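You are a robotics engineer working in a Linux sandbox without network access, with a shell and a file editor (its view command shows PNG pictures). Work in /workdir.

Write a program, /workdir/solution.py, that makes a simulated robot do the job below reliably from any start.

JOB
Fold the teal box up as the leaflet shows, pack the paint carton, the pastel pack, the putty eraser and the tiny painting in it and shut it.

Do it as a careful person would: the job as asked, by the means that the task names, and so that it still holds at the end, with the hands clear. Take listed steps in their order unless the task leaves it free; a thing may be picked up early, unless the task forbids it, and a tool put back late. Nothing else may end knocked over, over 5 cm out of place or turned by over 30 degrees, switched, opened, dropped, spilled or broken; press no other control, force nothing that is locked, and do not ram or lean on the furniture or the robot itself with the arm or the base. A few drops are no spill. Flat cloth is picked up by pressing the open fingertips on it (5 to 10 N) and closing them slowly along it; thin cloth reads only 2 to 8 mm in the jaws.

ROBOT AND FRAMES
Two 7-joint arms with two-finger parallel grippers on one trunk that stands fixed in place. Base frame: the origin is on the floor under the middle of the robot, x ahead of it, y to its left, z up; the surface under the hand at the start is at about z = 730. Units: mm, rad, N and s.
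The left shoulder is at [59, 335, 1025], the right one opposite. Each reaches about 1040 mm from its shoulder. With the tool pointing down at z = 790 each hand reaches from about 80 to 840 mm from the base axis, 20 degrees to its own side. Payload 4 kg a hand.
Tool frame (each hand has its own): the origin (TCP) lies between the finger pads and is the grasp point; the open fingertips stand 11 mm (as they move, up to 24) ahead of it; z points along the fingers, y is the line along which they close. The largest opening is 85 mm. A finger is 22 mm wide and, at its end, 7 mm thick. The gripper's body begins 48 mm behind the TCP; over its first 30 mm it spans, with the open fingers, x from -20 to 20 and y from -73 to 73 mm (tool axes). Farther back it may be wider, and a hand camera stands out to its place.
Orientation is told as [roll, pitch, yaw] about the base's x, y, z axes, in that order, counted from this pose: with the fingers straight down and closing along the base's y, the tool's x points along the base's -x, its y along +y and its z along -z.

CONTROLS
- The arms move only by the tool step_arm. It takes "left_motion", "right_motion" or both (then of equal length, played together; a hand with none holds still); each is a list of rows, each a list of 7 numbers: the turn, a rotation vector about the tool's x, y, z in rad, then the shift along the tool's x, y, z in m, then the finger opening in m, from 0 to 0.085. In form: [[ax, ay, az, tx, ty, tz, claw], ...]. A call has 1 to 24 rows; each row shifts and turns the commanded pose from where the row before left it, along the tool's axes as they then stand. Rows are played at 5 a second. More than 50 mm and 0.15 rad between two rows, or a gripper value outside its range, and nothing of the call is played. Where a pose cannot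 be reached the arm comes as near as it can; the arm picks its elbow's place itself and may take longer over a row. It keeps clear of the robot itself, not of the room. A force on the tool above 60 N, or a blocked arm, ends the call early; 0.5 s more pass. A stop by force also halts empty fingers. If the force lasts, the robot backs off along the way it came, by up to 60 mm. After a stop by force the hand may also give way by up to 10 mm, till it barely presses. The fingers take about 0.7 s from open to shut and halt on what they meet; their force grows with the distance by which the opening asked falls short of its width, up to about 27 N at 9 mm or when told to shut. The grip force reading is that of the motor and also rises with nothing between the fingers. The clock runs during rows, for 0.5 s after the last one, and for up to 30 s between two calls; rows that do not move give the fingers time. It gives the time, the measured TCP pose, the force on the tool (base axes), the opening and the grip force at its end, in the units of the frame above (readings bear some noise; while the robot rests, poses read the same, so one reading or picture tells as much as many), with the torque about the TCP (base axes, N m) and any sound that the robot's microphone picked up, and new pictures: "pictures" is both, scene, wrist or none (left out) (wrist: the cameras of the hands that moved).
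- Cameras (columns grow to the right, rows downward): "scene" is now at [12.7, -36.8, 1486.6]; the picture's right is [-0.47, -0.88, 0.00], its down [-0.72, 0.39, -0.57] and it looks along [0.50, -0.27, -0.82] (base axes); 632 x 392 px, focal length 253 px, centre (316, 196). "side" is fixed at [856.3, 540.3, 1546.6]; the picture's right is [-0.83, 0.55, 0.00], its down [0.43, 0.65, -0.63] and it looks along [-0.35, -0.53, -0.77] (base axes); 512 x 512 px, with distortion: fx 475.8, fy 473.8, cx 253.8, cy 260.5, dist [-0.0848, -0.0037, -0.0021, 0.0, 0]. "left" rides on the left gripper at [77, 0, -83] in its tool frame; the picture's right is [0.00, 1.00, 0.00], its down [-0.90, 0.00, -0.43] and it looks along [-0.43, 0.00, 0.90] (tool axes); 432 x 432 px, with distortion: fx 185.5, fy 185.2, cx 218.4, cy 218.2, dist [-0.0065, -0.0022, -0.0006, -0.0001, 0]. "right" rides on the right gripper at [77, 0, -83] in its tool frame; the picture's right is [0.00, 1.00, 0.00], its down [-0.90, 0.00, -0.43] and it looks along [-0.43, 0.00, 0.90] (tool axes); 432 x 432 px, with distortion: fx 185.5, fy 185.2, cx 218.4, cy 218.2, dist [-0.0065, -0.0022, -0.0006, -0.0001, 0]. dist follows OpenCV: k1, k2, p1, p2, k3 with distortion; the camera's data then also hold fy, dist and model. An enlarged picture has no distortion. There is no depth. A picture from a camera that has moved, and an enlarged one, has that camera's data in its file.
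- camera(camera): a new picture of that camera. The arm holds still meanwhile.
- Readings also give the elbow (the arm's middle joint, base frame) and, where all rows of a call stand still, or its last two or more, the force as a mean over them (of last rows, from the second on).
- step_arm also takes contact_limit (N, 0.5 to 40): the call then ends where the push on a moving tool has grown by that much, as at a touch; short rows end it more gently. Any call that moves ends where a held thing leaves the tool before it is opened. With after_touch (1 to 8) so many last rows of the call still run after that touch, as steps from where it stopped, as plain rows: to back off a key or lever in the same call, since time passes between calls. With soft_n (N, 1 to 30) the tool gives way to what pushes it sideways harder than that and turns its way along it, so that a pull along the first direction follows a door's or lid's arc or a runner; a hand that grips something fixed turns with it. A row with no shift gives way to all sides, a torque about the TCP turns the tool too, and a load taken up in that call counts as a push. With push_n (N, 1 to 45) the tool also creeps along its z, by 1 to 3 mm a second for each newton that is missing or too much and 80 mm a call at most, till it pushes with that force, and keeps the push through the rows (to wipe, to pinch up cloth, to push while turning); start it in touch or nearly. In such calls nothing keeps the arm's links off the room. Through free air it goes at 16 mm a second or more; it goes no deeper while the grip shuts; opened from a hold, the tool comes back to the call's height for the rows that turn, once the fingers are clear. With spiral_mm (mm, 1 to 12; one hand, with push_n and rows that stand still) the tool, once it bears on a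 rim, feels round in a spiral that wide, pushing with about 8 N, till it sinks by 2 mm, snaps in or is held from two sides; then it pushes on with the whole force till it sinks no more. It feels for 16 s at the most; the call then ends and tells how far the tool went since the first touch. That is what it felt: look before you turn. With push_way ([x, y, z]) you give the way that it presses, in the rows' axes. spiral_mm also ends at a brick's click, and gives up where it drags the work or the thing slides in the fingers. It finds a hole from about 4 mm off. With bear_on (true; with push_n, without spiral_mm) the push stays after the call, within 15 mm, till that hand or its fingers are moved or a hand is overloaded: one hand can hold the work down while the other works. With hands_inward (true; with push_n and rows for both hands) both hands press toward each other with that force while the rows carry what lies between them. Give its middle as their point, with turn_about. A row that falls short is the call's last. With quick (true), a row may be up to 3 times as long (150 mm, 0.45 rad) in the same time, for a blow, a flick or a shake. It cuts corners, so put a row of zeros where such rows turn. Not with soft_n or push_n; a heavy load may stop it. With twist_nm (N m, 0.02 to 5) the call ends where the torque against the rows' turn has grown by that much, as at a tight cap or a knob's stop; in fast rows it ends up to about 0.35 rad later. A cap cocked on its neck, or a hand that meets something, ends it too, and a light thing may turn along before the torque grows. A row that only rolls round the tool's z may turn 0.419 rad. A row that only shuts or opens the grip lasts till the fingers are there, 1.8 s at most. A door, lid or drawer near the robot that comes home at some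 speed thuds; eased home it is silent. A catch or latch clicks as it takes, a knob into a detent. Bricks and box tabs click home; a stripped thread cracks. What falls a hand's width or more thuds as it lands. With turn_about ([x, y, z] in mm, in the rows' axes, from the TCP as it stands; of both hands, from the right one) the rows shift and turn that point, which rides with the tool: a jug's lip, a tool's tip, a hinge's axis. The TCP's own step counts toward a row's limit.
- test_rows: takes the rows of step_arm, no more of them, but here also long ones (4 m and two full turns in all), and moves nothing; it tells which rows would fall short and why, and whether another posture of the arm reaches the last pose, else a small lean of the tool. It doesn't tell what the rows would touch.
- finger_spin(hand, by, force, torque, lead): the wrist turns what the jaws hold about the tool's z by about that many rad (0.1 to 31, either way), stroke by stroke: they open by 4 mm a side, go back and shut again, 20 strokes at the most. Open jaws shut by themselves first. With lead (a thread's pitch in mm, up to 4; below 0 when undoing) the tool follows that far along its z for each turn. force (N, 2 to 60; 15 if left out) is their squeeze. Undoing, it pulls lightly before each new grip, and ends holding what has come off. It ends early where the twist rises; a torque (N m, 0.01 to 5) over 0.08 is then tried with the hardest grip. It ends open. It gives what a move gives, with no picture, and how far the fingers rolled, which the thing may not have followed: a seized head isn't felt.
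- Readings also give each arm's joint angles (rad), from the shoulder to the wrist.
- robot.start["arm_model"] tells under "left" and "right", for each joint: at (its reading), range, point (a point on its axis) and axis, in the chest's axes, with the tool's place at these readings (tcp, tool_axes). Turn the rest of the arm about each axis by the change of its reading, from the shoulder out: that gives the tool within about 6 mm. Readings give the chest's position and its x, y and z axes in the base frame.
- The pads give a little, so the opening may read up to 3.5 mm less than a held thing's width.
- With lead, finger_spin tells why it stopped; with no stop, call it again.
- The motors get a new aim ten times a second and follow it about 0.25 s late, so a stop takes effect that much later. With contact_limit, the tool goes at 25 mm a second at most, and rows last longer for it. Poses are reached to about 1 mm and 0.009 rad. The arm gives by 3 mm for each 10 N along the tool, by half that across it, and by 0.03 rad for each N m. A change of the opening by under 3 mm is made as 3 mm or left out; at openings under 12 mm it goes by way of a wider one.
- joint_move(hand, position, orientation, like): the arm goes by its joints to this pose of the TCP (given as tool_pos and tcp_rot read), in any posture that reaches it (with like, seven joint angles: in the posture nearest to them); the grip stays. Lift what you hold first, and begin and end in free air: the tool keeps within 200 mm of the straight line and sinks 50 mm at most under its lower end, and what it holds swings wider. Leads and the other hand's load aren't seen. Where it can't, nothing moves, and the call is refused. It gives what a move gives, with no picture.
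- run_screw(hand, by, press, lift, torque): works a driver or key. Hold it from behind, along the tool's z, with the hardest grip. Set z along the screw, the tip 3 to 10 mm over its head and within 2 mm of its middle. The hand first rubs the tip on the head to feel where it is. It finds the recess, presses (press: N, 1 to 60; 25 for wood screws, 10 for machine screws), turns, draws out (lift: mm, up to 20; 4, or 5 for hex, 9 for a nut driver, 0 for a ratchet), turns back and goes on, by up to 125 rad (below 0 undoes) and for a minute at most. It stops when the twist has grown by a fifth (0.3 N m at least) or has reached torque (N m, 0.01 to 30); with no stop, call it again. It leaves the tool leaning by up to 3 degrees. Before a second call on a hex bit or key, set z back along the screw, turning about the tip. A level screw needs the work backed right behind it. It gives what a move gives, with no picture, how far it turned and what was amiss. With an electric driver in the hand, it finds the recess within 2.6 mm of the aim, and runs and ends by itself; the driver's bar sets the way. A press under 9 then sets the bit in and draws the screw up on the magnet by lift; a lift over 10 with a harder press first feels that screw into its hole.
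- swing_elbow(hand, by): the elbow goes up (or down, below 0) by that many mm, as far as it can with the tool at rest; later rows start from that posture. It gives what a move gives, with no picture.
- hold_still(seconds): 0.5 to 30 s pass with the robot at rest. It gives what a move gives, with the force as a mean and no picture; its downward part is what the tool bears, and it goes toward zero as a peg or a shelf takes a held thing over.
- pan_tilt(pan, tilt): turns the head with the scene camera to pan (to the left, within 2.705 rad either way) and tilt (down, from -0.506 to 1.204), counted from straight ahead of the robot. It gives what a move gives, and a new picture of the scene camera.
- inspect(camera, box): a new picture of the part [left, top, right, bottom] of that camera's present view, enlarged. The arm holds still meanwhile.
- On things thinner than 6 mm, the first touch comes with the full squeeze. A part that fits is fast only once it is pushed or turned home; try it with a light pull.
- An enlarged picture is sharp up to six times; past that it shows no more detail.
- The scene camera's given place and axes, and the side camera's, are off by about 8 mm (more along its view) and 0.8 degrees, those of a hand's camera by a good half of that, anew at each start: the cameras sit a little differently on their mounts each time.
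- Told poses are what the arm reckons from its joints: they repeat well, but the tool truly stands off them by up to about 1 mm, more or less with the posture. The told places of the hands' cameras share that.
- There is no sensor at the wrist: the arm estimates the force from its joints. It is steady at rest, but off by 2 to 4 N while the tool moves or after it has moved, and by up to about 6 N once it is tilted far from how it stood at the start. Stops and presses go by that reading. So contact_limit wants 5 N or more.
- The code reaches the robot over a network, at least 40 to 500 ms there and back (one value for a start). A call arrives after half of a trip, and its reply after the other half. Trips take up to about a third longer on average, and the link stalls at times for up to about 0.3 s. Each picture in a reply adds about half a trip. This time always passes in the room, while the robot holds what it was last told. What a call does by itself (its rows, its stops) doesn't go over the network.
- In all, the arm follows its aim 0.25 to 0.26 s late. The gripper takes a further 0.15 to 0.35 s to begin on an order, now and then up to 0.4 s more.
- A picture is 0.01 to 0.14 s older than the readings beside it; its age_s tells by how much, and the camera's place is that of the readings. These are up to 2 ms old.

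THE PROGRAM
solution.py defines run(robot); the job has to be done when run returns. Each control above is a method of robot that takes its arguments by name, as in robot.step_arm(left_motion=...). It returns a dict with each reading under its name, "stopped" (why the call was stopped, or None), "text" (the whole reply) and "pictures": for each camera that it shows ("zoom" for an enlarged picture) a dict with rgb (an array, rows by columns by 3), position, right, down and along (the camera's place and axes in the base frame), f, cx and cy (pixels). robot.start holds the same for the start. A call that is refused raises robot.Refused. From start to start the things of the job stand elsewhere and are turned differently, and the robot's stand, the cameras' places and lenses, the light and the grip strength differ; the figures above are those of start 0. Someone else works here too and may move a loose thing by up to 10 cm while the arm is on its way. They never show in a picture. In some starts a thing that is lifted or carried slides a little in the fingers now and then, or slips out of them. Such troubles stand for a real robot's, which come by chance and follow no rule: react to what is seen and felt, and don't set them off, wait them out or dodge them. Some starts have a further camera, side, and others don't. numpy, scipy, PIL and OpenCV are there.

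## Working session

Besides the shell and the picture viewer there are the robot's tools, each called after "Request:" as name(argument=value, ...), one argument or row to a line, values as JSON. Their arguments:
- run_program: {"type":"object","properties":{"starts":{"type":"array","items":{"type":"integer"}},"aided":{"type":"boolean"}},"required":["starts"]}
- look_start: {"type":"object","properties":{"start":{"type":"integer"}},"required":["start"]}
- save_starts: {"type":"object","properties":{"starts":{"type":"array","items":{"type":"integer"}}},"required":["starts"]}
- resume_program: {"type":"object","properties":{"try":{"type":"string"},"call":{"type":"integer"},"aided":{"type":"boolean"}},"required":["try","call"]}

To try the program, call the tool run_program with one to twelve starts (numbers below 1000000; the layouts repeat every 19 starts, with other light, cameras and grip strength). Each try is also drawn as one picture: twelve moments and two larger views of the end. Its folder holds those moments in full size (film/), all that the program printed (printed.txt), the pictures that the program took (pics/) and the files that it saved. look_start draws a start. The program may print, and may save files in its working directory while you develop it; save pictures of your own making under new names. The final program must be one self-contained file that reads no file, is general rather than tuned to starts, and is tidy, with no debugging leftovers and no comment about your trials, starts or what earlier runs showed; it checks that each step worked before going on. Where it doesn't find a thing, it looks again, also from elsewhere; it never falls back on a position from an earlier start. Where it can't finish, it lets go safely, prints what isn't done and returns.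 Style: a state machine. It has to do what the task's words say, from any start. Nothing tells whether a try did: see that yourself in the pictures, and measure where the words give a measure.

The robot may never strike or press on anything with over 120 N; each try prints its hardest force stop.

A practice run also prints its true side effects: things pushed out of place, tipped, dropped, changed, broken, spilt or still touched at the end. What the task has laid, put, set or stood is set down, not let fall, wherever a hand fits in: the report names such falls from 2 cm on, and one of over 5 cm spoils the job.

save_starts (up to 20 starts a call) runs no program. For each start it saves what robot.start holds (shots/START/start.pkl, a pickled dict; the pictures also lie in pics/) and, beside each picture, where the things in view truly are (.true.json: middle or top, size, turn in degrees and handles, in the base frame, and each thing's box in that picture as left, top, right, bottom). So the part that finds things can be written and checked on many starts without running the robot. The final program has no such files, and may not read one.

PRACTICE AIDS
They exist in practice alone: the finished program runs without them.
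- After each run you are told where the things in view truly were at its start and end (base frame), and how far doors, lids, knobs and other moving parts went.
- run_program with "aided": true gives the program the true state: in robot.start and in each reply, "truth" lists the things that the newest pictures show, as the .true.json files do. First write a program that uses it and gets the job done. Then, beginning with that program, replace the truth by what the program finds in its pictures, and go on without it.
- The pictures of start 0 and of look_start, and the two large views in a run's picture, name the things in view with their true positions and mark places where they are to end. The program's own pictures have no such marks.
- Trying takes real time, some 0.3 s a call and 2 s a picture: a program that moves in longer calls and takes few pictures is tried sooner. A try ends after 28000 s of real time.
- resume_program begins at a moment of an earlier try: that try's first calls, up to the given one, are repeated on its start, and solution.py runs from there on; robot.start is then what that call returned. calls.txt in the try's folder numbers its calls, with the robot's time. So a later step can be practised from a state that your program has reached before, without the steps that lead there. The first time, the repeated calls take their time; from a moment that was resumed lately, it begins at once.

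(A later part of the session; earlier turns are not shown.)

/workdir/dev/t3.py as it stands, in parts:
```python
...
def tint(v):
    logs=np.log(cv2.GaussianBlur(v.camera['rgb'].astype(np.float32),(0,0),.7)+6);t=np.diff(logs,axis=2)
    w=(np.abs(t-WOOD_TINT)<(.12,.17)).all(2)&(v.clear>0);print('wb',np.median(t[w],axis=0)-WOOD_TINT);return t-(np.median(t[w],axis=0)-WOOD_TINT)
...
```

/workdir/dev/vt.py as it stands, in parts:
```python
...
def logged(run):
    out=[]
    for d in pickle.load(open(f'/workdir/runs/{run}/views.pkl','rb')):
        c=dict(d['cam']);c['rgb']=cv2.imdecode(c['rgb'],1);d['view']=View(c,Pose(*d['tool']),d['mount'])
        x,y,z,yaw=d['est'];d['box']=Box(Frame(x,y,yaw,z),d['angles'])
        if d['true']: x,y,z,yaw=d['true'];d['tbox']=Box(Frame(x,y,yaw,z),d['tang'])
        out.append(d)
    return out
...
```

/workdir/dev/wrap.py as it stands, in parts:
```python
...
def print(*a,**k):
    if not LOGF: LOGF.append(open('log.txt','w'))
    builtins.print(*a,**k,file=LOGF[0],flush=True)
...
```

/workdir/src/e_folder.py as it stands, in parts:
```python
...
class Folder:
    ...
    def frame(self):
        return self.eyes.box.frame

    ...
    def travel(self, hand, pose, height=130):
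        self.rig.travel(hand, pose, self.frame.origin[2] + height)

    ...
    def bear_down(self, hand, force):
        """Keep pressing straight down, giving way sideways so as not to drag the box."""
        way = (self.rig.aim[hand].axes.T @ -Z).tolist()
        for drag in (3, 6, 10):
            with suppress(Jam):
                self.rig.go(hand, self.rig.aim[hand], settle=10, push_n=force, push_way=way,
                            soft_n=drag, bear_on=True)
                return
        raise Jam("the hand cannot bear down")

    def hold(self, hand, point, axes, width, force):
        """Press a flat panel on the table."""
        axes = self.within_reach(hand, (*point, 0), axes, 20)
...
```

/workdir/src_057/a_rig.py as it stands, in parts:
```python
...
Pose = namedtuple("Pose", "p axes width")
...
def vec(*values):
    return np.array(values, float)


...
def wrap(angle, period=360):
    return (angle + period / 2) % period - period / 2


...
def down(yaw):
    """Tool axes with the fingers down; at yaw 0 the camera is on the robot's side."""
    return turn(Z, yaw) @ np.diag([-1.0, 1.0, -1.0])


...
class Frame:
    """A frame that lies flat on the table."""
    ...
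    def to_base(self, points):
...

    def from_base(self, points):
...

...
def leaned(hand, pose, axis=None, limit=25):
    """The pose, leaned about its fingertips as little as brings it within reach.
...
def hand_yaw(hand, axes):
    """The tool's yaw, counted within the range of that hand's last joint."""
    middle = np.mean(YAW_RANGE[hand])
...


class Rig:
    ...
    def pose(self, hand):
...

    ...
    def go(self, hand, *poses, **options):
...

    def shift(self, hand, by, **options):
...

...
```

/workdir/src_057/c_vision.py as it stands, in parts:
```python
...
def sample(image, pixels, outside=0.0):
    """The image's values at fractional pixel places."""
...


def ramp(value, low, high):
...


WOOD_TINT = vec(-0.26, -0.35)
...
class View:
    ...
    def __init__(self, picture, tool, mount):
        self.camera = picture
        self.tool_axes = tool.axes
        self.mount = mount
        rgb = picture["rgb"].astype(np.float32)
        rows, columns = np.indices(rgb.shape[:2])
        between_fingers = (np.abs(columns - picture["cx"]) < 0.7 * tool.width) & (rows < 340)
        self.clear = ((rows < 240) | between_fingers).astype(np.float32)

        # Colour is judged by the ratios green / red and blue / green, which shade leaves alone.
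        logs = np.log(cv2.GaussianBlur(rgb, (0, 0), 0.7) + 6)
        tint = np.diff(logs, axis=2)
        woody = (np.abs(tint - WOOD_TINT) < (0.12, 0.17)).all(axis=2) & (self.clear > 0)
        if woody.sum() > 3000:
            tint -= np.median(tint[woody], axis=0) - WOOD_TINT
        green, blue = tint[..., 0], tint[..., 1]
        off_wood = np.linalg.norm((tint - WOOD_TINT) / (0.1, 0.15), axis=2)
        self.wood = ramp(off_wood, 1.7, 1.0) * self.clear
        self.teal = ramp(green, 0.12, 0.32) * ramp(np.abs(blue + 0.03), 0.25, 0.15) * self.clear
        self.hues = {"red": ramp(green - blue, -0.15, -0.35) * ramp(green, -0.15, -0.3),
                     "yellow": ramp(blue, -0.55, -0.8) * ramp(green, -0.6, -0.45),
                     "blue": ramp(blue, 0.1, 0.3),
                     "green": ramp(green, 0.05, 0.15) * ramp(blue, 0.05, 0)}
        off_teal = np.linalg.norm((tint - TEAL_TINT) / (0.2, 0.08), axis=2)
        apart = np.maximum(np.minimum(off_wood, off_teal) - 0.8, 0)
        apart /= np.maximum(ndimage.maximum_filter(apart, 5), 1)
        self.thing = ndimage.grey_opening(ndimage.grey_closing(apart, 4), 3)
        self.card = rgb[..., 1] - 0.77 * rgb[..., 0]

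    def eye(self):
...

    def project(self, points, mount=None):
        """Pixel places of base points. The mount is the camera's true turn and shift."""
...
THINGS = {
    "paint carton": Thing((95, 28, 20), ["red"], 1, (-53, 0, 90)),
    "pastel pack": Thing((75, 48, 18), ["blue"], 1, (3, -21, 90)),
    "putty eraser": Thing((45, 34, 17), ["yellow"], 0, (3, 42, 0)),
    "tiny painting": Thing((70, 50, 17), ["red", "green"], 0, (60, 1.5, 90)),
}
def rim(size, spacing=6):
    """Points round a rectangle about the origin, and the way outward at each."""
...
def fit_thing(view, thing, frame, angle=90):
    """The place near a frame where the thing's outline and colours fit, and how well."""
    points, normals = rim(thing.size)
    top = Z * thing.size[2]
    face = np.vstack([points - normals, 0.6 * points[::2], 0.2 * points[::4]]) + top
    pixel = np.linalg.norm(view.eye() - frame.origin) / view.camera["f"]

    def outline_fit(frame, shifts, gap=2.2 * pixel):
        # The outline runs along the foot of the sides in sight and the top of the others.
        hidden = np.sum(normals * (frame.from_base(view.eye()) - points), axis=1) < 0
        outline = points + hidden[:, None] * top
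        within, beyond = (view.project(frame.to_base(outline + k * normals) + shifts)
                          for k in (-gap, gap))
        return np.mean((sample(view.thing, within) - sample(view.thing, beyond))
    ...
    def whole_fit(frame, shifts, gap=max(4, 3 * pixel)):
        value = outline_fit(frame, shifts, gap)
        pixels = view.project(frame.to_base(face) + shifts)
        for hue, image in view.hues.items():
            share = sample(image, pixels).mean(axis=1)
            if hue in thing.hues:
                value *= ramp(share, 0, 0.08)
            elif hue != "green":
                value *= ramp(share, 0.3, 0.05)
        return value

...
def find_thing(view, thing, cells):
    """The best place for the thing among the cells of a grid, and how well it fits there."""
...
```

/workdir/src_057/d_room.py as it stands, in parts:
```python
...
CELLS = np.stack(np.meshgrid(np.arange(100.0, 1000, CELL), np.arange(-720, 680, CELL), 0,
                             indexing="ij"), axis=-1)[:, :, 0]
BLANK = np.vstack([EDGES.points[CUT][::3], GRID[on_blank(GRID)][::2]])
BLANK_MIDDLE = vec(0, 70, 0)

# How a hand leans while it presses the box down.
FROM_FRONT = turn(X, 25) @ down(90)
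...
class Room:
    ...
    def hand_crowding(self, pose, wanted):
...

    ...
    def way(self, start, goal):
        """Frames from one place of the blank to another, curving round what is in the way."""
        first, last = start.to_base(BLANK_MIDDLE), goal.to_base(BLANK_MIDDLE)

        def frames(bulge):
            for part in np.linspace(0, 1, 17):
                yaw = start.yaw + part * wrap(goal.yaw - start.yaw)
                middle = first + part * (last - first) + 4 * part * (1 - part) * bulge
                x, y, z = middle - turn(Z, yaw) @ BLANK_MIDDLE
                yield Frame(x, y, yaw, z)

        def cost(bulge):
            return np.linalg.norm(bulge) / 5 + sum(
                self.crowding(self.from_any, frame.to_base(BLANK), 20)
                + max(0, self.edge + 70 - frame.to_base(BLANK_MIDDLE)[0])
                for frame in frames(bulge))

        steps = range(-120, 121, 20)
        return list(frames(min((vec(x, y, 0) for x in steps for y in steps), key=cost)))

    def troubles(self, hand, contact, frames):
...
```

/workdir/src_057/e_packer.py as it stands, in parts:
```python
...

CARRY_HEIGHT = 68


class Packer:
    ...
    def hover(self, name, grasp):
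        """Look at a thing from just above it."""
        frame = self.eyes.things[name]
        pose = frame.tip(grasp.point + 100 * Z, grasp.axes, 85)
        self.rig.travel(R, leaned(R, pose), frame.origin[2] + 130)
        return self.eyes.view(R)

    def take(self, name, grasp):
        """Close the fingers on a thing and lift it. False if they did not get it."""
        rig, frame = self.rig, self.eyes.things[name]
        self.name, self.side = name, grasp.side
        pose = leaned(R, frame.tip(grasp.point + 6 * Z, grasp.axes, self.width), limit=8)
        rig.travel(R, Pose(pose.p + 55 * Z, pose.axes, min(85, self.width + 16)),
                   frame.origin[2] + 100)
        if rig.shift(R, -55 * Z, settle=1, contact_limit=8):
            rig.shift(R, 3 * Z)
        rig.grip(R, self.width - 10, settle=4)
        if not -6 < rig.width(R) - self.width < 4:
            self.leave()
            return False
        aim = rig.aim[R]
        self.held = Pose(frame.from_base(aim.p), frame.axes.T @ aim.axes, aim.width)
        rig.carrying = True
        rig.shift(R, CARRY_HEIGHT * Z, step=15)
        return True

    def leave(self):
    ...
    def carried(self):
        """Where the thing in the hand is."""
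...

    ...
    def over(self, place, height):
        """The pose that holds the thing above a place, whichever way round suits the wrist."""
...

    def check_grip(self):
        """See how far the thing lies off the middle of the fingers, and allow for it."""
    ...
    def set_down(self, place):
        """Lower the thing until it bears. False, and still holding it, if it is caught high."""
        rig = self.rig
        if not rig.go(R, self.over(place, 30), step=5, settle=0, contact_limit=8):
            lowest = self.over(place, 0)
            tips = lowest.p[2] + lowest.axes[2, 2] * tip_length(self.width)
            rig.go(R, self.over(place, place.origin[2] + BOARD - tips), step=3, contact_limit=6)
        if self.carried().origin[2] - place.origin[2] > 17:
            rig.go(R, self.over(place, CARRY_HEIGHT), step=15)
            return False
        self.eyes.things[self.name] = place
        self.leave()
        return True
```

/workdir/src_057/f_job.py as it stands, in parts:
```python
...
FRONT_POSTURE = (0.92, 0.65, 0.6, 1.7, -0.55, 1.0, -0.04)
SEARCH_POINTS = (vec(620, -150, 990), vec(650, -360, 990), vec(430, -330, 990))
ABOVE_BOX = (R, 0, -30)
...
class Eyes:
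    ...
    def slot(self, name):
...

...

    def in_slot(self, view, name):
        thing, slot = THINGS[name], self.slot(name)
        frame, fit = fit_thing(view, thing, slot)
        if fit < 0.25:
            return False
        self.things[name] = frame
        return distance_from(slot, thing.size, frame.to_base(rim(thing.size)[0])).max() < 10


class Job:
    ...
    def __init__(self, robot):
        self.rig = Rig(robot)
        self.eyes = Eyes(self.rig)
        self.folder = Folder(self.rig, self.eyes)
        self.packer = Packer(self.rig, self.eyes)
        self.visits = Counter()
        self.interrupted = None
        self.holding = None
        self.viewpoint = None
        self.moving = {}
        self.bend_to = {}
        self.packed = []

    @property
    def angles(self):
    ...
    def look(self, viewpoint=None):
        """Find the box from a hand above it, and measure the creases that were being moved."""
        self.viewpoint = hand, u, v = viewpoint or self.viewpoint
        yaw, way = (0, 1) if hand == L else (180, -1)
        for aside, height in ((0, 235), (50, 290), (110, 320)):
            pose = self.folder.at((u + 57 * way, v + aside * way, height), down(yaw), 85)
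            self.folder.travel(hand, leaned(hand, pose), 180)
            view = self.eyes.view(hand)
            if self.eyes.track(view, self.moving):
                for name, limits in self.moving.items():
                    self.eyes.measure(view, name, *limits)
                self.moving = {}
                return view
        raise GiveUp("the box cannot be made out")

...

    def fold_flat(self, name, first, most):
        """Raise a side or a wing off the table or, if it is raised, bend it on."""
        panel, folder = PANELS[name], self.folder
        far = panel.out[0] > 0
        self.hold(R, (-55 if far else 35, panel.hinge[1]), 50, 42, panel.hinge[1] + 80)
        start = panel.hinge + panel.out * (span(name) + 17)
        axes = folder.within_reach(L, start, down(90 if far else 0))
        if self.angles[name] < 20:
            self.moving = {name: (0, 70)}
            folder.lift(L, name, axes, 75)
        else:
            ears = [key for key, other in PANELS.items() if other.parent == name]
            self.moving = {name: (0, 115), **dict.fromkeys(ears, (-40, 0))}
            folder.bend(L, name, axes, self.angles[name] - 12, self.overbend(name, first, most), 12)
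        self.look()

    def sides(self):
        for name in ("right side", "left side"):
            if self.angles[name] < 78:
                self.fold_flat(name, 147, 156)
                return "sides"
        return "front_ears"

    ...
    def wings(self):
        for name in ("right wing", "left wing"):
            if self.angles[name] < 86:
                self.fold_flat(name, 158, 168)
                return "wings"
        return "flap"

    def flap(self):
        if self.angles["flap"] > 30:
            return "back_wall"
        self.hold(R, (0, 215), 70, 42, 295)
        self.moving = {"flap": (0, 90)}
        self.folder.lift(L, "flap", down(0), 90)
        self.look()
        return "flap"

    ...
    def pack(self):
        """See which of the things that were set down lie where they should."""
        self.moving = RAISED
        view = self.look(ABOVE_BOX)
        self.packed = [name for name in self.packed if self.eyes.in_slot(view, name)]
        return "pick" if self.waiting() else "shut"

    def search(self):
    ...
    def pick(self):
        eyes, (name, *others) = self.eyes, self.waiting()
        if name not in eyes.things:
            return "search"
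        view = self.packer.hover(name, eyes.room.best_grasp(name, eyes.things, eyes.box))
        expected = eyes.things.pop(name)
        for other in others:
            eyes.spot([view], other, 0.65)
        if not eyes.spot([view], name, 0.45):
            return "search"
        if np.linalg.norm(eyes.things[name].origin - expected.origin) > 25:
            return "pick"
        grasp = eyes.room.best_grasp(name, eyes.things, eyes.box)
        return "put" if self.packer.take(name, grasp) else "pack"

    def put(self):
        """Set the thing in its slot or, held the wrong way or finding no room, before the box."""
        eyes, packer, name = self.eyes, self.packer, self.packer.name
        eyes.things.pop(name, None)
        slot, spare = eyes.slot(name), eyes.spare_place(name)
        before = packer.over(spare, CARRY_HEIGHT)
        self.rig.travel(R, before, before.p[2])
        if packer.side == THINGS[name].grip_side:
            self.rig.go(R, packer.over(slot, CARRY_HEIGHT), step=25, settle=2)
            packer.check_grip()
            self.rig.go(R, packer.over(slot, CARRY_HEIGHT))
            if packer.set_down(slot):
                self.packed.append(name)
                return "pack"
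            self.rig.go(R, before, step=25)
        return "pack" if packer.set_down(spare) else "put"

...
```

Request:
resume_program(
  try="058_start42",
  call=261,
  aided=true,
)

```text
start 42: the program ran to its end; ended at 716 s after 43 calls; force stops 0; side effects: none; picture: runs/059_start42/film.png
truly, at the start (base frame, mm): teal box middle [599.0, 22.0, 731.0], turned 12.0 degrees; paint carton middle [458.0, -424.0, 740.0], turned -99.0 degrees; teal box inside top [599.0, 23.0, 733.0], turned 12.0 degrees; pastel pack middle [464.0, -272.0, 739.0], turned 24.0 degrees; putty eraser middle [353.0, -44.0, 738.0], turned -130.0 degrees; tiny painting middle [599.0, -314.0, 738.0], turned 40.0 degrees; teal box back wall middle [577.0, 125.0, 731.0], turned to -0.0 degrees (shut 90.0, open 0.0); teal box left back ear middle [454.0, 98.0, 731.0], turned to 0.0 degrees (shut 90.0, open 0.0); teal box left side middle [476.0, -5.0, 731.0], turned to 0.0 degrees (shut 90.0, open 0.0); teal box lid middle [556.0, 223.0, 731.0], turned to 0.0 degrees (shut 90.0, open 0.0); teal box left lid wing middle [442.0, 202.0, 731.0], turned to 0.0 degrees (shut 90.0, open 0.0); teal box right back ear middle [700.0, 151.0, 731.0], turned to 0.0 degrees (shut 90.0, open 0.0); teal box right side middle [722.0, 48.0, 731.0], turned to 0.0 degrees (shut 90.0, open 0.0); teal box front wall middle [621.0, -82.0, 731.0], turned to -0.0 degrees (shut 90.0, open 0.0); teal box right lid wing middle [668.0, 250.0, 731.0], turned to 0.0 degrees (shut 90.0, open 0.0); teal box left front ear middle [499.0, -110.0, 731.0], turned to -0.0 degrees (shut 90.0, open 0.0)
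truly, at the end (base frame, mm): teal box middle [483.0, 122.0, 732.0], turned -1.0 degrees; paint carton middle [458.0, -424.0, 740.0], turned -99.0 degrees; teal box inside top [483.0, 123.0, 733.0], turned -1.0 degrees; pastel pack middle [464.0, -272.0, 739.0], turned 24.0 degrees; putty eraser middle [353.0, -44.0, 738.0], turned -130.0 degrees; tiny painting middle [599.0, -314.0, 738.0], turned 40.0 degrees; teal box lid middle [487.0, 328.0, 731.0], turned to 0.0 degrees (shut 90.0, open 0.0); teal box right lid wing middle [583.0, 329.0, 750.0], turned to 93.3 degrees (shut 90.0, open 0.0); teal box lid flap middle [489.0, 424.0, 732.0], turned to 0.3 degrees (shut 90.0, open 0.0); teal box back wall middle [485.0, 227.0, 732.0], turned to -0.0 degrees (shut 90.0, open 0.0); teal box left lid wing middle [372.0, 333.0, 732.0], turned to 0.5 degrees (shut 90.0, open 0.0); teal box right back ear middle [559.0, 200.0, 756.0], turned to 87.2 degrees (shut 90.0, open 0.0); teal box left back ear middle [409.0, 203.0, 756.0], turned to 87.0 degrees (shut 90.0, open 0.0); teal box right side middle [585.0, 120.0, 756.0], turned to 89.1 degrees (shut 90.0, open 0.0); teal box left side middle [381.0, 124.0, 756.0], turned to 89.1 degrees (shut 90.0, open 0.0); teal box inner wall middle [481.0, 47.0, 756.0], turned to 90.8 degrees (shut 90.0, open 0.0)
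truly, parts that move: teal box back wall turns from 90 (shut) to 0 (open) degrees: -0 at the start, -1 to 0.4 on the way, -0 at the end; teal box left back ear turns from 90 (shut) to 0 (open) degrees: 0 at the start, -27.9 to 147 on the way, 87 at the end; teal box left side turns from 90 (shut) to 0 (open) degrees: 0 at the start, 0 to 146.5 on the way, 89.1 at the end; teal box lid turns from 90 (shut) to 0 (open) degrees: 0 at the start, -0.4 to 0.1 on the way, 0 at the end; teal box left lid wing turns from 90 (shut) to 0 (open) degrees: 0 at the start, 0 to 0.5 on the way, 0.5 at the end; teal box right back ear turns from 90 (shut) to 0 (open) degrees: 0 at the start, -15 to 146.7 on the way, 87.2 at the end; teal box right side turns from 90 (shut) to 0 (open) degrees: 0 at the start, 0 to 141.7 on the way, 89.1 at the end; teal box front wall turns from 90 (shut) to 0 (open) degrees: -0 at the start, -0.1 to 90.6 on the way, 89.4 at the end
(35, 205)42 [ 33.7 207.    7.7] [ 3.5 -2.4  4.7] : the arm was blocked; the com 39
(35, 205)38 [ 36.4 207.1   7.2] [ 2.5 -2.4  3.7] : the arm was blocked; the com 26
(35, 205)34 [ 37.1 206.3   6.4] [ 3.6 -1.1 32.4]  26
(35, 205)30 [ 36.5 207.9   6.2] [ 1.7 -2.4 29. ]  18
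(0, 215)42 [  5.  217.5   7.4] [ 4.2 -1.3  2.7] : the arm was blocked; the com 43
(0, 215)38 [  2.7 217.7   7.7] [3.5 0.4 2.1] : the arm was blocked; the com 40
(0, 215)34 [  1.8 216.9   6.5] [ 2.2 -3.2 33.6]  40
(0, 215)30 [  2.1 216.5   6.3] [ 2.1 -1.6 30. ]  35
END done #304 t716 BW=-0 LBE=87 LS=89 LID=0 LWg=0 RBE=87 RS=89 FW=89 RWg=93 LFE=90 FL=0 IW=91 WT=88 RFE=90 | survey1 place2 sides5 front_ears3 front_wall4 back_ears3 wings3 | stops 4
```

```bash
cd /workdir; python3 - <<'EOF'
import re
p='src/e_folder.py';s=open(p).read()
s=s.replace('''        """Keep pressing straight down, giving way sideways so as not to drag the box."""
        way = (self.rig.aim[hand].axes.T @ -Z).tolist()
        for drag in (3, 6, 10):
            with suppress(Jam):
                self.rig.go(hand, self.rig.aim[hand], settle=10, push_n=force, push_way=way,
                            soft_n=drag, bear_on=True)
                return
''','''        """Keep pressing straight down, giving way sideways so as not to drag the box.

        An outstretched arm may not manage the whole force; then it presses with less.
        """
        way = (self.rig.aim[hand].axes.T @ -Z).tolist()
        for push in range(force, force - 16, -5):
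            with suppress(Jam):
                self.rig.go(hand, self.rig.aim[hand], settle=10, push_n=push, push_way=way,
                            soft_n=3, bear_on=True)
                return
''')
open(p,'w').write(s)
p='src/f_job.py';s=open(p).read()
s=s.replace('''    def fold_flat(self, name, first, most):''','''    def fold_flat(self, name, first, most, force):''')
s=s.replace("panel.hinge[1]), 50, 42, panel","panel.hinge[1]), 50, force, panel")
s=s.replace("self.fold_flat(name, 147, 156)","self.fold_flat(name, 147, 156, 42)").replace("self.fold_flat(name, 158, 168)","self.fold_flat(name, 158, 168, 34)")
s=s.replace("(0, 215), 70, 42, 295)","(0, 215), 70, 34, 295)")
open(p,'w').write(s)
EOF
cat > dev/t9.py <<'EOF'
exec(open('dev/vt.py').read())
# tints of the things' top faces over all logged hover views
rows=[]
for run in sorted(glob.glob('runs/05[0-9]_*/views.pkl')):
    run=run.split('/')[1]
    try: ds=logged(run)
    except Exception as e: print(run,e);continue
    for d in ds:
        if d['hand']!=R or d['state'] not in('pick',): continue
        v=d['view'];t=d['things'].get('putty eraser')
        if not t: continue
        f=Frame(*t['centre'][:2],t['yaw'],t['centre'][2]-8.5)
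        pts,nn=rim(THINGS['putty eraser'].size);face=np.vstack([pts-nn,0.6*pts[::2],0.2*pts[::4]])+Z*17
        px=v.project(f.to_base(face))
        if sample(v.clear,px).min()<1 or np.linalg.norm(v.eye()-f.origin)>260: continue
        rgb=v.camera['rgb'].astype(np.float32);logs=np.log(cv2.GaussianBlur(rgb,(0,0),.7)+6);tint=np.diff(logs,axis=2)
        woody=(np.abs(tint-WOOD_TINT)<(0.12,0.17)).all(axis=2)&(v.clear>0);tint-=np.median(tint[woody],axis=0)-WOOD_TINT
        g,b=sample(tint[...,0],px),sample(tint[...,1],px)
        print(run,d['call'],'g',np.percentile(g,[10,50,90]),'b',np.percentile(b,[10,30,50,90]),'yellow %.2f'%sample(v.hues['yellow'],px).mean(),'q %.2f'%fit_thing(v,THINGS['putty eraser'],f)[1])
EOF
python3 dev/t9.py
```

```text
050_start38 368 g [-0.21 -0.16 -0.03] b [-1.01 -0.9  -0.57 -0.07] yellow 0.45 q 0.82
050_start38 384 g [-0.22 -0.12 -0.02] b [-1.02 -0.66 -0.49 -0.05] yellow 0.29 q 0.81
051_start40 387 g [-0.2  -0.13 -0.  ] b [-1.18 -0.71 -0.53 -0.07] yellow 0.34 q 0.77
051_start41 412 g [-0.2  -0.16 -0.04] b [-1.1  -0.96 -0.74 -0.05] yellow 0.55 q 0.85
051_start49 362 g [-0.18 -0.09 -0.04] b [-0.74 -0.48 -0.23 -0.05] yellow 0.18 q 0.83
051_start49 394 g [-0.2  -0.13 -0.02] b [-1.   -0.71 -0.4  -0.08] yellow 0.33 q 0.74
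058_start44 351 g [-0.22 -0.16 -0.02] b [-1.08 -1.02 -0.77 -0.06] yellow 0.52 q 0.89
058_start44 383 g [-0.21 -0.15 -0.02] b [-1.15 -0.91 -0.64 -0.05] yellow 0.47 q 0.84
058_start45 410 g [-0.2  -0.14 -0.01] b [-1.17 -0.72 -0.59 -0.07] yellow 0.39 q 0.84
058_start50 400 g [-0.18 -0.1  -0.02] b [-0.55 -0.44 -0.25  0.  ] yellow 0.01 q 0.10
058_start50 410 g [-0.17 -0.1  -0.02] b [-0.51 -0.4  -0.23  0.  ] yellow 0.01 q 0.08
058_start50 420 g [-0.17 -0.1  -0.02] b [-0.52 -0.38 -0.26  0.  ] yellow 0.02 q 0.12
058_start50 430 g [-0.16 -0.1  -0.02] b [-0.45 -0.37 -0.22 -0.01] yellow 0.00 q 0.00
058_start50 440 g [-0.15 -0.08 -0.02] b [-0.46 -0.37 -0.22 -0.  ] yellow 0.01 q 0.02
058_start50 450 g [-0.16 -0.07 -0.04] b [-0.52 -0.34 -0.19 -0.02] yellow 0.02 q 0.09
058_start50 460 g [-0.14 -0.1  -0.03] b [-0.42 -0.35 -0.26 -0.02] yellow 0.00 q 0.00
058_start50 470 g [-0.16 -0.07 -0.03] b [-0.5  -0.33 -0.17 -0.01] yellow 0.01 q 0.08
```

```bash
cd /workdir; python3 - <<'EOF'
p='src/c_vision.py';s=open(p).read()
s=s.replace('''    face = np.vstack([points - normals, 0.6 * points[::2], 0.2 * points[::4]]) + top
''','''    skin = np.vstack([points + top / 2, points - normals + top, 0.6 * points[::2] + top,
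                      0.2 * points[::4] + top])
''').replace("frame.to_base(face) + shifts","frame.to_base(skin) + shifts")
s=s.replace('''"yellow": ramp(blue, -0.55, -0.8) * ramp(green, -0.6, -0.45),''','''"yellow": ramp(green - blue, 0.25, 0.5) * ramp(green, 0, -0.1),''')
open(p,'w').write(s)
EOF
cat > dev/t2.py <<'EOF'
import sys
exec(open('dev/vt.py').read())
# summary of the thing finder on all logged right-hand views: hits, misses and false finds
from multiprocessing import Pool
def one(run):
  out=[]
  for d in logged(run):
    if d['hand']!=R or d['state'] not in ('survey','pack','pick','search') : continue
    v=d['view']
    for n,th in THINGS.items():
        t=d['things'].get(n)
        if not t: continue
        f,q=find_thing(v,th,CELLS+Z*730)
        tf=Frame(*t['centre'][:2],t['yaw'],730);vis=sample(v.clear,v.project(tf.to_base(rim(th.size)[0]*1.1+Z*17))).min()>0.99
        e=np.inf if f is None else np.linalg.norm(f.origin[:2]-t['centre'][:2])
        out.append((run,d['call'],d['state'],n,q,e,0 if f is None else wrap(f.yaw-t['yaw'],180),vis,np.linalg.norm(v.eye()-tf.origin)))
  return out
rows=sum(Pool(2).map(one,sys.argv[1:]),[])
pickle.dump(rows,open('/tmp/t2.pkl','wb'))
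for n in THINGS:
    for tag,sel in (('near',lambda r:r[8]<260),('far',lambda r:260<=r[8]<520)):
        rr=[r for r in rows if r[3]==n and r[7] and sel(r)];good=[r for r in rr if r[5]<12]
        print(n[:6],tag,len(rr),'found',len(good),'q pct',np.percentile([r[4] for r in good],[0,10,50]),'err',np.percentile([r[5] for r in good],[50,90,100]))
print('false',[(r[0],r[1],r[2],r[3][:6],round(r[4],2),round(r[5])) for r in rows if r[4]>0.17 and r[5]>12])
print('weak near',[(r[0],r[1],r[2],r[3][:6],round(r[4],2)) for r in rows if r[7] and r[8]<260 and r[4]<0.5])
EOF
time python3 dev/t2.py 050_start38 051_start40 051_start41 051_start49 058_start44 058_start45 058_start50 058_start42 058_start43
```

```text
paint  near 8 found 8 q pct [0.73 0.76 0.82] err [0.71 1.65 1.8 ]
paint  far 54 found 53 q pct [0.44 0.61 0.86] err [ 2.24  5.64 10.59]
pastel near 11 found 10 q pct [0.83 0.84 0.9 ] err [1.12 1.57 2.24]
pastel far 51 found 50 q pct [0.52 0.6  0.75] err [3.   5.63 9.71]
putty  near 17 found 17 q pct [0.55 0.59 0.72] err [1.12 2.02 2.55]
putty  far 63 found 63 q pct [0.48 0.56 0.65] err [2.24 4.27 9.85]
tiny p near 21 found 21 q pct [0.75 0.83 0.87] err [1.5  2.55 2.55]
tiny p far 58 found 56 q pct [0.09 0.7  0.82] err [1.69 3.59 7.62]
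false [('050_start38', 368, 'pick', 'paint ', np.float64(0.28), 238), ('050_start38', 400, 'pick', 'paint ', np.float64(0.39), 273), ('050_start38', 400, 'pick', 'pastel', np.float64(0.35), 42), ('050_start38', 404, 'search', 'paint ', np.float64(0.4), 276), ('050_start38', 408, 'search', 'paint ', np.float64(0.62), 15), ('050_start38', 408, 'search', 'pastel', np.float64(0.45), 31), ('050_start38', 410, 'pick', 'paint ', np.float64(0.38), 273), ('050_start38', 410, 'pick', 'pastel', np.float64(0.35), 43), ('050_start38', 412, 'search', 'pastel', np.float64(0.61), 43), ('050_start38', 414, 'search', 'paint ', np.float64(0.45), 275), ('050_start38', 416, 'search', 'pastel', np.float64(0.19), 45), ('050_start38', 418, 'search', 'paint ', np.float64(0.45), 278), ('050_start38', 420, 'pick', 'paint ', np.float64(0.39), 273), ('050_start38', 420, 'pick', 'pastel', np.float64(0.38), 43), ('050_start38', 424, 'search', 'paint ', np.float64(0.44), 274), ('050_start38', 428, 'search', 'paint ', np.float64(0.44), 278), ('050_start38', 430, 'pick', 'paint ', np.float64(0.39), 280), ('050_start38', 430, 'pick', 'pastel', np.float64(0.38), 43), ('050_start38', 432, 'search', 'paint ', np.float64(0.41), 280), ('050_start38', 434, 'search', 'paint ', np.float64(0.39), 276), ('050_start38', 438, 'search', 'paint ', np.float64(0.7), 15), ('050_start38', 438, 'search', 'pastel', np.float64(0.51), 29), ('050_start38', 440, 'pick', 'paint ', np.float64(0.39), 273), ('050_start38', 440, 'pick', 'pastel', np.float64(0.39), 43), ('051_start40', 9, 'survey', 'paint ', np.float64(0.34), 318), ('051_start40', 26, 'survey', 'paint ', np.float64(0.81), 12), ('051_start40', 369, 'pack', 'tiny p', np.float64(0.39), 396), ('051_start40', 385, 'pack', 'tiny p', np.float64(0.38), 431), ('051_start40', 387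, 'pick', 'paint ', np.float64(0.4), 417), ('051_start40', 401, 'pack', 'tiny p', np.float64(0.38), 430), ('051_start40', 403, 'pick', 'paint ', np.float64(0.43), 417), ('051_start41', 391, 'pack', 'tiny p', np.float64(0.39), 495), ('051_start41', 407, 'pack', 'tiny p', np.float64(0.39), 529), ('051_start41', 409, 'pack', 'tiny p', np.float64(0.41), 504), ('051_start41', 412, 'pick', 'paint ', np.float64(0.37), 522), ('051_start41', 426, 'pack', 'tiny p', np.float64(0.36), 531), ('051_start41', 428, 'pick', 'paint ', np.float64(0.42), 522), ('051_start49', 360, 'pack', 'paint ', np.float64(0.21), 27), ('051_start49', 376, 'pack', 'tiny p', np.float64(0.38), 524), ('051_start49', 392, 'pack', 'tiny p', np.float64(0.36), 558), ('051_start49', 408, 'pack', 'tiny p', np.float64(0.38), 559), ('051_start49', 410, 'pick', 'paint ', np.float64(0.39), 525), ('058_start44', 349, 'pack', 'pastel', np.float64(0.19), 21), ('058_start44', 365, 'pack', 'pastel', np.float64(0.21), 21), ('058_start44', 365, 'pack', 'tiny p', np.float64(0.38), 496), ('058_start44', 367, 'pick', 'paint ', np.float64(0.42), 494), ('058_start44', 381, 'pack', 'tiny p', np.float64(0.35), 502), ('058_start44', 383, 'pick', 'paint ', np.float64(0.47), 495), ('058_start44', 397, 'pack', 'tiny p', np.float64(0.37), 501), ('058_start44', 399, 'pick', 'paint ', np.float64(0.41), 495), ('058_start45', 27, 'survey', 'paint ', np.float64(0.28), 23), ('058_start45', 392, 'pack', 'tiny p', np.float64(0.38), 613), ('058_start45', 394, 'pick', 'paint ', np.float64(0.4), 589), ('058_start45', 408, 'pack', 'tiny p', np.float64(0.38), 594), ('058_start45', 424, 'pack', 'tiny p', np.float64(0.38), 621), ('058_start45', 426, 'pick', 'paint ', np.float64(0.43), 604), ('058_start45', 435, 'pick', 'paint ', np.float64(0.46), 276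), ('058_start45', 435, 'pick', 'pastel', np.float64(0.51), 14), ('058_start45', 437, 'pick', 'paint ', np.float64(0.42), 254), ('058_start45', 437, 'pick', 'pastel', np.float64(0.2), 39), ('058_start50', 12, 'survey', 'paint ', np.float64(0.46), 119), ('058_start50', 27, 'survey', 'paint ', np.float64(0.48), 101), ('058_start50', 27, 'survey', 'pastel', np.float64(0.22), 23), ('058_start50', 366, 'pack', 'paint ', np.float64(0.45), 98), ('058_start50', 384, 'pick', 'paint ', np.float64(0.35), 312), ('058_start50', 400, 'pick', 'paint ', np.float64(0.39), 299), ('058_start50', 404, 'search', 'paint ', np.float64(0.45), 322), ('058_start50', 406, 'search', 'paint ', np.float64(0.39), 321), ('058_start50', 406, 'search', 'pastel', np.float64(0.24), 33), ('058_start50', 408, 'search', 'paint ', np.float64(0.65), 16), ('058_start50', 408, 'search', 'pastel', np.float64(0.49), 31), ('058_start50', 410, 'pick', 'paint ', np.float64(0.39), 299), ('058_start50', 414, 'search', 'paint ', np.float64(0.51), 321), ('058_start50', 416, 'search', 'paint ', np.float64(0.28), 302), ('058_start50', 416, 'search', 'pastel', np.float64(0.2), 45), ('058_start50', 418, 'search', 'paint ', np.float64(0.45), 300), ('058_start50', 420, 'pick', 'paint ', np.float64(0.4), 299), ('058_start50', 424, 'search', 'paint ', np.float64(0.49), 320), ('058_start50', 426, 'search', 'paint ', np.float64(0.27), 316), ('058_start50', 428, 'search', 'paint ', np.float64(0.47), 301), ('058_start50', 430, 'pick', 'paint ', np.float64(0.39), 299), ('058_start50', 434, 'search', 'paint ', np.float64(0.33), 323), ('058_start50', 436, 'search', 'paint ', np.float64(0.34), 321), ('058_start50', 438, 'search', 'paint ', np.float64(0.73), 16), ('058_start50', 438, 'search', 'pastel', np.float64(0.53), 31), ('058_start50',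 440, 'pick', 'paint ', np.float64(0.39), 299), ('058_start50', 444, 'search', 'paint ', np.float64(0.52), 320), ('058_start50', 446, 'search', 'paint ', np.float64(0.37), 301), ('058_start50', 446, 'search', 'pastel', np.float64(0.3), 44), ('058_start50', 448, 'search', 'paint ', np.float64(0.45), 300), ('058_start50', 450, 'pick', 'paint ', np.float64(0.39), 299), ('058_start50', 454, 'search', 'paint ', np.float64(0.49), 321), ('058_start50', 456, 'search', 'paint ', np.float64(0.25), 316), ('058_start50', 456, 'search', 'tiny p', np.float64(0.21), 12), ('058_start50', 458, 'search', 'paint ', np.float64(0.46), 301), ('058_start50', 460, 'pick', 'paint ', np.float64(0.4), 299), ('058_start50', 464, 'search', 'paint ', np.float64(0.26), 275), ('058_start50', 466, 'search', 'paint ', np.float64(0.32), 321), ('058_start50', 468, 'search', 'paint ', np.float64(0.69), 17), ('058_start50', 468, 'search', 'pastel', np.float64(0.52), 33), ('058_start50', 470, 'pick', 'paint ', np.float64(0.39), 298), ('058_start50', 474, 'search', 'paint ', np.float64(0.53), 322), ('058_start50', 476, 'search', 'paint ', np.float64(0.35), 318), ('058_start50', 476, 'search', 'pastel', np.float64(0.32), 40), ('058_start50', 478, 'search', 'paint ', np.float64(0.45), 301), ('058_start50', 478, 'search', 'pastel', np.float64(0.19), 23), ('058_start42', 12, 'survey', 'paint ', np.float64(0.37), 167), ('058_start42', 27, 'survey', 'paint ', np.float64(0.46), 169), ('058_start43', 9, 'survey', 'tiny p', np.float64(0.88), 12)]
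weak near []
real	1m2.771s
user	1m40.846s
sys	0m2.788s
```

```bash
cd /workdir; sed -i 's/eyes.spot(\[view\], name, 0.45)/eyes.spot([view], name, 0.5)/' src/f_job.py; sed -i "s/^print('false'.*/print('false max',{n[:6]:round(max([r[4] for r in rows if r[3]==n and r[5]>50]+[0]),2) for n in THINGS})/" dev/t2.py; cat dev/t8.py; ls shots | tr '\n' ' '
```

```text
exec(open('dev/vt.py').read())
import zlib,sys
def snap(f):
    d=pickle.loads(zlib.decompress(open(f,'rb').read()));r=Room.__new__(Room);vars(r).update({k:(v.astype(float) if isinstance(v,np.ndarray) else v) for k,v in d['room'].items()})
    return r,Box(Frame(*d['frame']))
seen={}
for run in sorted(glob.glob('runs/0[5-9]*')+glob.glob('runs/1*')):
    fs=sorted(glob.glob(run+'/snap_*_place.bin'))
    if fs: seen[int(run.split('start')[1])%19]=fs[0]
ims=[]
for k in sorted(seen):
    if len(sys.argv)>1 and k not in eval(sys.argv[1]): continue
    print(k,end=' ');im=drawroom(*snap(seen[k])).copy();cv2.putText(im,str(k),(5,20),0,.7,(255,255,255),2);ims.append(im)
while len(ims)%3: ims.append(ims[0]*0)
cv2.imwrite('pics/t8.png',np.vstack([np.hstack(ims[i:i+3]) for i in range(0,len(ims),3)]))
0 1 10 11 12 13 14 15 16 17 18 2 3 4 5 6 7 8 9 
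```

View /workdir/pics/t8.png

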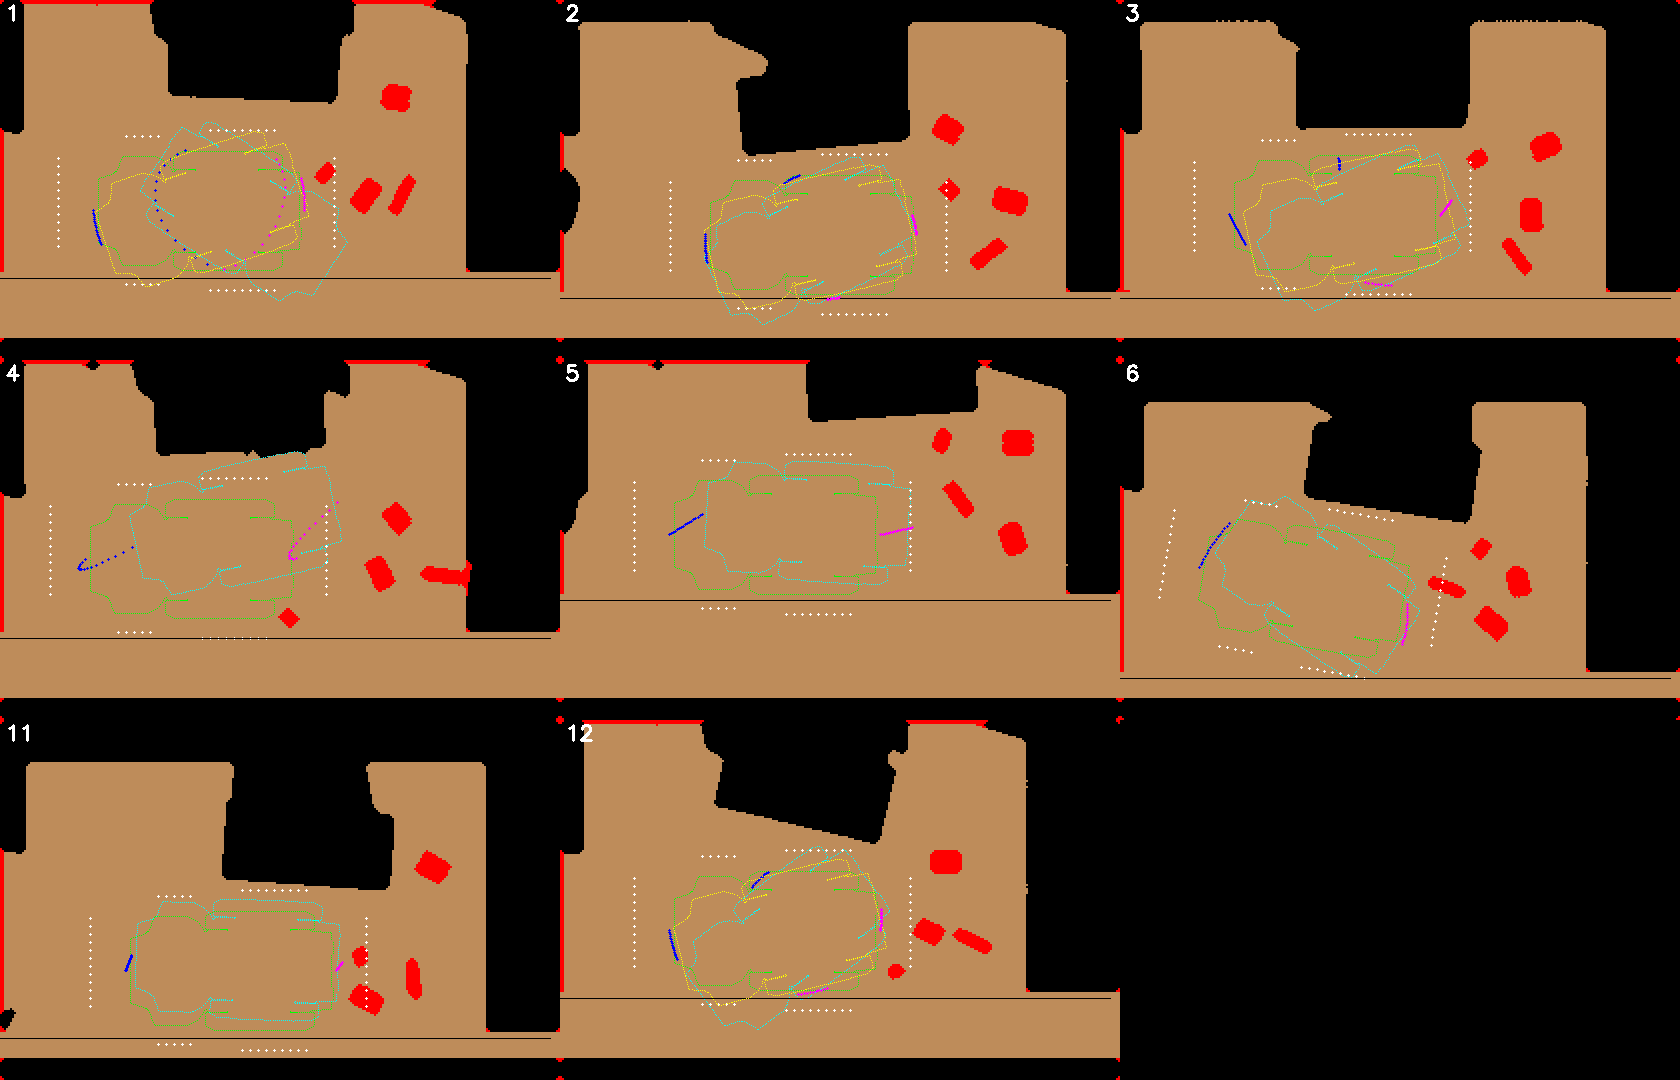

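```bash
cd /workdir; python3 - <<'EOF'
def sub(p,*pairs):
    s=open(p).read()
    for a,b in pairs:
        assert s.count(a)==1,(p,a,s.count(a))
        s=s.replace(a,b)
    open(p,'w').write(s)
sub('src/d_room.py',
('''BLANK_MIDDLE = vec(0, 70, 0)
''','''BLANK_MIDDLE = vec(0, 70, 0)
BULGES = [vec(x, y, 0) for x in range(-120, 121, 20) for y in range(-120, 121, 20)]
'''),
('''        steps = range(-120, 121, 20)
        return list(frames(min((vec(x, y, 0) for x in steps for y in steps), key=cost)))
''','''        return list(frames(min(BULGES, key=cost)))

    def route(self, hand, start, goal):
        """Poses between two others that take a hand round what stands tall."""
        yaws = [hand_yaw(hand, pose.axes) for pose in (start, goal)]

        def poses(bulge):
            for part in np.linspace(0, 1, 9)[1:-1]:
                yield Pose(start.p + part * (goal.p - start.p) + 4 * part * (1 - part) * bulge,
                           down(np.interp(part, [0, 1], yaws)), goal.width)

        def cost(bulge):
            return np.linalg.norm(bulge) / 5 + sum(self.hand_crowding(x, 15) for x in poses(bulge))

        return [leaned(hand, pose) for pose in poses(min(BULGES, key=cost))]
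'''))
sub('src/e_packer.py',
('''CARRY_HEIGHT = 68
''','''OVER_THINGS = 35
OVER_WALLS = 68
OVER_ALL = 280
'''),
("self.rig.travel(R, leaned(R, pose), frame.origin[2] + 130)",
 """far = np.linalg.norm((pose.p - self.rig.aim[R].p)[:2]) > 150
        self.rig.travel(R, leaned(R, pose), frame.origin[2] + far * OVER_ALL)"""),
('''        rig.shift(R, CARRY_HEIGHT * Z, step=15)
        return True
''','''        rig.shift(R, self.carry_height() * Z, step=15)
        return True

    def carry_height(self):
        """A thing is carried low, unless it is near the walls of the box."""
        v = self.eyes.box.frame.from_base(self.carried().origin)[1]
        return OVER_THINGS if v < -140 else OVER_WALLS

    def carry(self, place):
        """Bring the thing over a place before the box."""
        goal = self.over(place, self.carry_height())
        self.rig.go(R, *self.eyes.room.route(R, self.rig.aim[R], goal), goal)
'''),
("rig.go(R, self.over(place, CARRY_HEIGHT), step=15)","rig.go(R, self.over(place, OVER_WALLS), step=15)"))
sub('src/f_job.py',
("vec(620, -150, 990)","vec(560, -150, 1000)"),
('''            self.folder.travel(hand, leaned(hand, pose), 180)
''','''            far = np.linalg.norm((self.rig.aim[hand].p - self.eyes.box.frame.origin)[:2]) > 300
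            self.folder.travel(hand, leaned(hand, pose), OVER_ALL if far else 180)
'''),
('''        before = packer.over(spare, CARRY_HEIGHT)
        self.rig.travel(R, before, before.p[2])
        if packer.side == THINGS[name].grip_side:
            self.rig.go(R, packer.over(slot, CARRY_HEIGHT), step=25, settle=2)
            packer.check_grip()
            self.rig.go(R, packer.over(slot, CARRY_HEIGHT))
            if packer.set_down(slot):
                self.packed.append(name)
                return "pack"
            self.rig.go(R, before, step=25)
''','''        packer.carry(spare)
        if packer.side == THINGS[name].grip_side:
            self.rig.go(R, *(packer.over(x, OVER_WALLS) for x in (spare, slot)), step=25, settle=2)
            packer.check_grip()
            self.rig.go(R, packer.over(slot, OVER_WALLS))
            if packer.set_down(slot):
                self.packed.append(name)
                self.slack[name] += 10
                return "pack"
            packer.carry(spare)
'''),
('''        self.packed = []
''','''        self.packed = []
        self.slack = Counter()
'''),
("        self.packed = [name for name in self.packed if self.eyes.in_slot(view, name)]\n",
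 "        self.packed = [name for name in self.packed\n                       if self.eyes.off_slot(view, name) < self.slack[name]]\n"),
('''    def in_slot(self, view, name):
''','''    def off_slot(self, view, name):
        """How far a thing sticks out of its slot."""
'''),
('''        if fit < 0.25:
            return False
''','''        if fit < 0.25:
            return np.inf
'''),
(".max() < 10\n",".max()\n"))
EOF
cat dev/dry.py | head -60; python3 dev/dry.py "[(480,120,0),(400,50,0)]"
```

```text
import sys,os,pickle,time
exec(''.join(open('/workdir/src/'+f).read() for f in sorted(os.listdir('/workdir/src'))))
np.set_printoptions(precision=2,suppress=True,linewidth=200)
st=pickle.load(open('/workdir/shots/0/start.pkl','rb'));AM=st['arm_model'];CH=np.array(st['chest position'])
M={h:{k:np.array(v,float) for k,v in AM[h].items() if k in('point','axis','at','range','tcp','tool_axes')} for h in (L,R)}
for m in M.values():
    m['axis']/=np.linalg.norm(m['axis'],axis=1,keepdims=True)
    m['K']=np.array([np.cross(np.eye(3),a) for a in m['axis']]);m['K2']=m['K']@m['K']
    u,_,v=np.linalg.svd(m['tool_axes'].T);m['T']=u@v
I3=np.eye(3)
def fk(h,q):
    m=M[h];d=q-m['at'];r=I3+np.sin(d)[:,None,None]*m['K']+(1-np.cos(d))[:,None,None]*m['K2']
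    Rm=I3;t=np.zeros(3);P=np.empty((7,3));A=np.empty((7,3))
    for i in range(7):
        p=m['point'][i];P[i]=Rm@p+t;A[i]=Rm@m['axis'][i];t=P[i]-Rm@r[i]@p;Rm=Rm@r[i]
    return Rm@m['tcp']+t+CH,Rm@m['T'],P+CH,A
def ik(h,q,p,Q,n=25):
    rg=M[h]['range'];q=np.array(q,float)
    for i in range(n):
        p0,Q0,P,A=fk(h,q);E=Q@Q0.T
        w=0.5*np.array([E[2,1]-E[1,2],E[0,2]-E[2,0],E[1,0]-E[0,1]]) if np.trace(E)>2.5 else Rotation.from_matrix(E).as_rotvec()
        e=np.concatenate([(p-p0)/1000,w*.3]);err=np.sqrt(e@e)*1000
        if err<0.5:break
        D=p0-P;J=np.vstack([np.array([A[:,1]*D[:,2]-A[:,2]*D[:,1],A[:,2]*D[:,0]-A[:,0]*D[:,2],A[:,0]*D[:,1]-A[:,1]*D[:,0]])/1000,A.T*.3])
        d=J.T@np.linalg.solve(J@J.T+1e-5*np.eye(6),e)
        stuck=((q<=rg[:,0])&(d<0))|((q>=rg[:,1])&(d>0))
        if stuck.any(): J[:,stuck]=0;d=J.T@np.linalg.solve(J@J.T+1e-4*np.eye(6),e)
        q=np.clip(q+d*min(1,.2/max(abs(d).max(),1e-9)),rg[:,0],rg[:,1])
    return q,err,P
def segd(a,b,c,d):
    t=np.linspace(0,1,9)[:,None];return np.linalg.norm((a+t*(b-a))[:,None]-(c+t*(d-c))[None],axis=2).min()
class Fake:
    class Refused(Exception):pass
    def __init__(s):
        s.q={h:np.array(HOME_POSTURE[h]) for h in(L,R)};s.c={};s.w={L:85,R:85};s.bad={};s.P={};s.near={};s.elbow=0
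        for h,y in((L,300),(R,-290)):
            s.c[h]=(vec(470,y,1000),down(90));s.q[h],_,s.P[h]=ik(h,s.q[h],*s.c[h],100)
        s.start=s.state()
    def state(s):
        d=dict(stopped=None,text='',time=0)
        for h in(L,R):
            d[h+'_tool_pos']=s.c[h][0];d[h+'_tcp_rot']=Rotation.from_matrix(s.c[h][1]@down(0).T).as_euler('xyz')
            d[h+'_width']=s.w[h]+(3 if s.tag()in('pinch','raise_front') else 10 if s.tag()=='take' else 0);d[h+'_wrist_force']=np.zeros(3)
        return d
    def tag(s,full=False):
        f=sys._getframe();names=[]
        while f:
            n=f.f_code.co_name;o=f.f_locals.get('self')
            if isinstance(o,(Folder,Packer,Job)) and n not in('step','follow','fold_flat'): names.append(n+(':'+''.join(w[0] for w in f.f_locals['name'].split()) if full and n in('lift','bend','swing_ear') else ''))
            f=f.f_back
        return '<'.join(names) if full else next((n for n in names if n!='travel'),'')
    def step_arm(s,**k):
        rows={h:k[h+'_motion'] for h in(L,R) if h+'_motion' in k}
        for i in range(len(next(iter(rows.values())))):
            for h in rows:
                r=np.array(rows[h][i]);s.w[h]=r[6]*1000
                if not r[:6].any(): continue
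                p,Q=s.c[h];s.c[h]=(p+Q@r[3:6]*1000,Q@Rotation.from_rotvec(r[:3]).as_matrix())
                s.q[h],e,s.P[h]=ik(h,s.q[h],*s.c[h]);rg=M[h]['range']
                if e>2:multiprocessing.pool.RemoteTraceback: 
"""
Traceback (most recent call last):
  File "/workdir/dev/dry.py", line 91, in line
    r=dry(*a);return f'{a} el{r.elbow:.0f} '+'; '.join(f'{k} {v:.0f}' for k,v in r.bad.items())
  File "/workdir/dev/dry.py", line 88, in dry
    while state!='done': state=j.step(state)
                               ~~~~~~^^^^^^^
  File "<string>", line 1412, in step
  File "<string>", line 1704, in put
  File "<string>", line 1243, in carry
AttributeError: 'NoneType' object has no attribute 'route'
"""

The above exception was the direct cause of the following exception:

Traceback (most recent call last):
  File "/workdir/dev/dry.py", line 95, in <module>
    for l in p.imap(line,eval(sys.argv[1])): print(l[:int(sys.argv[2]) if len(sys.argv)>2 else 400],flush=True)
             ~~~~~~^^^^^^^^^^^^^^^^^^^^^^^^
AttributeError: 'NoneType' object has no attribute 'route'
```

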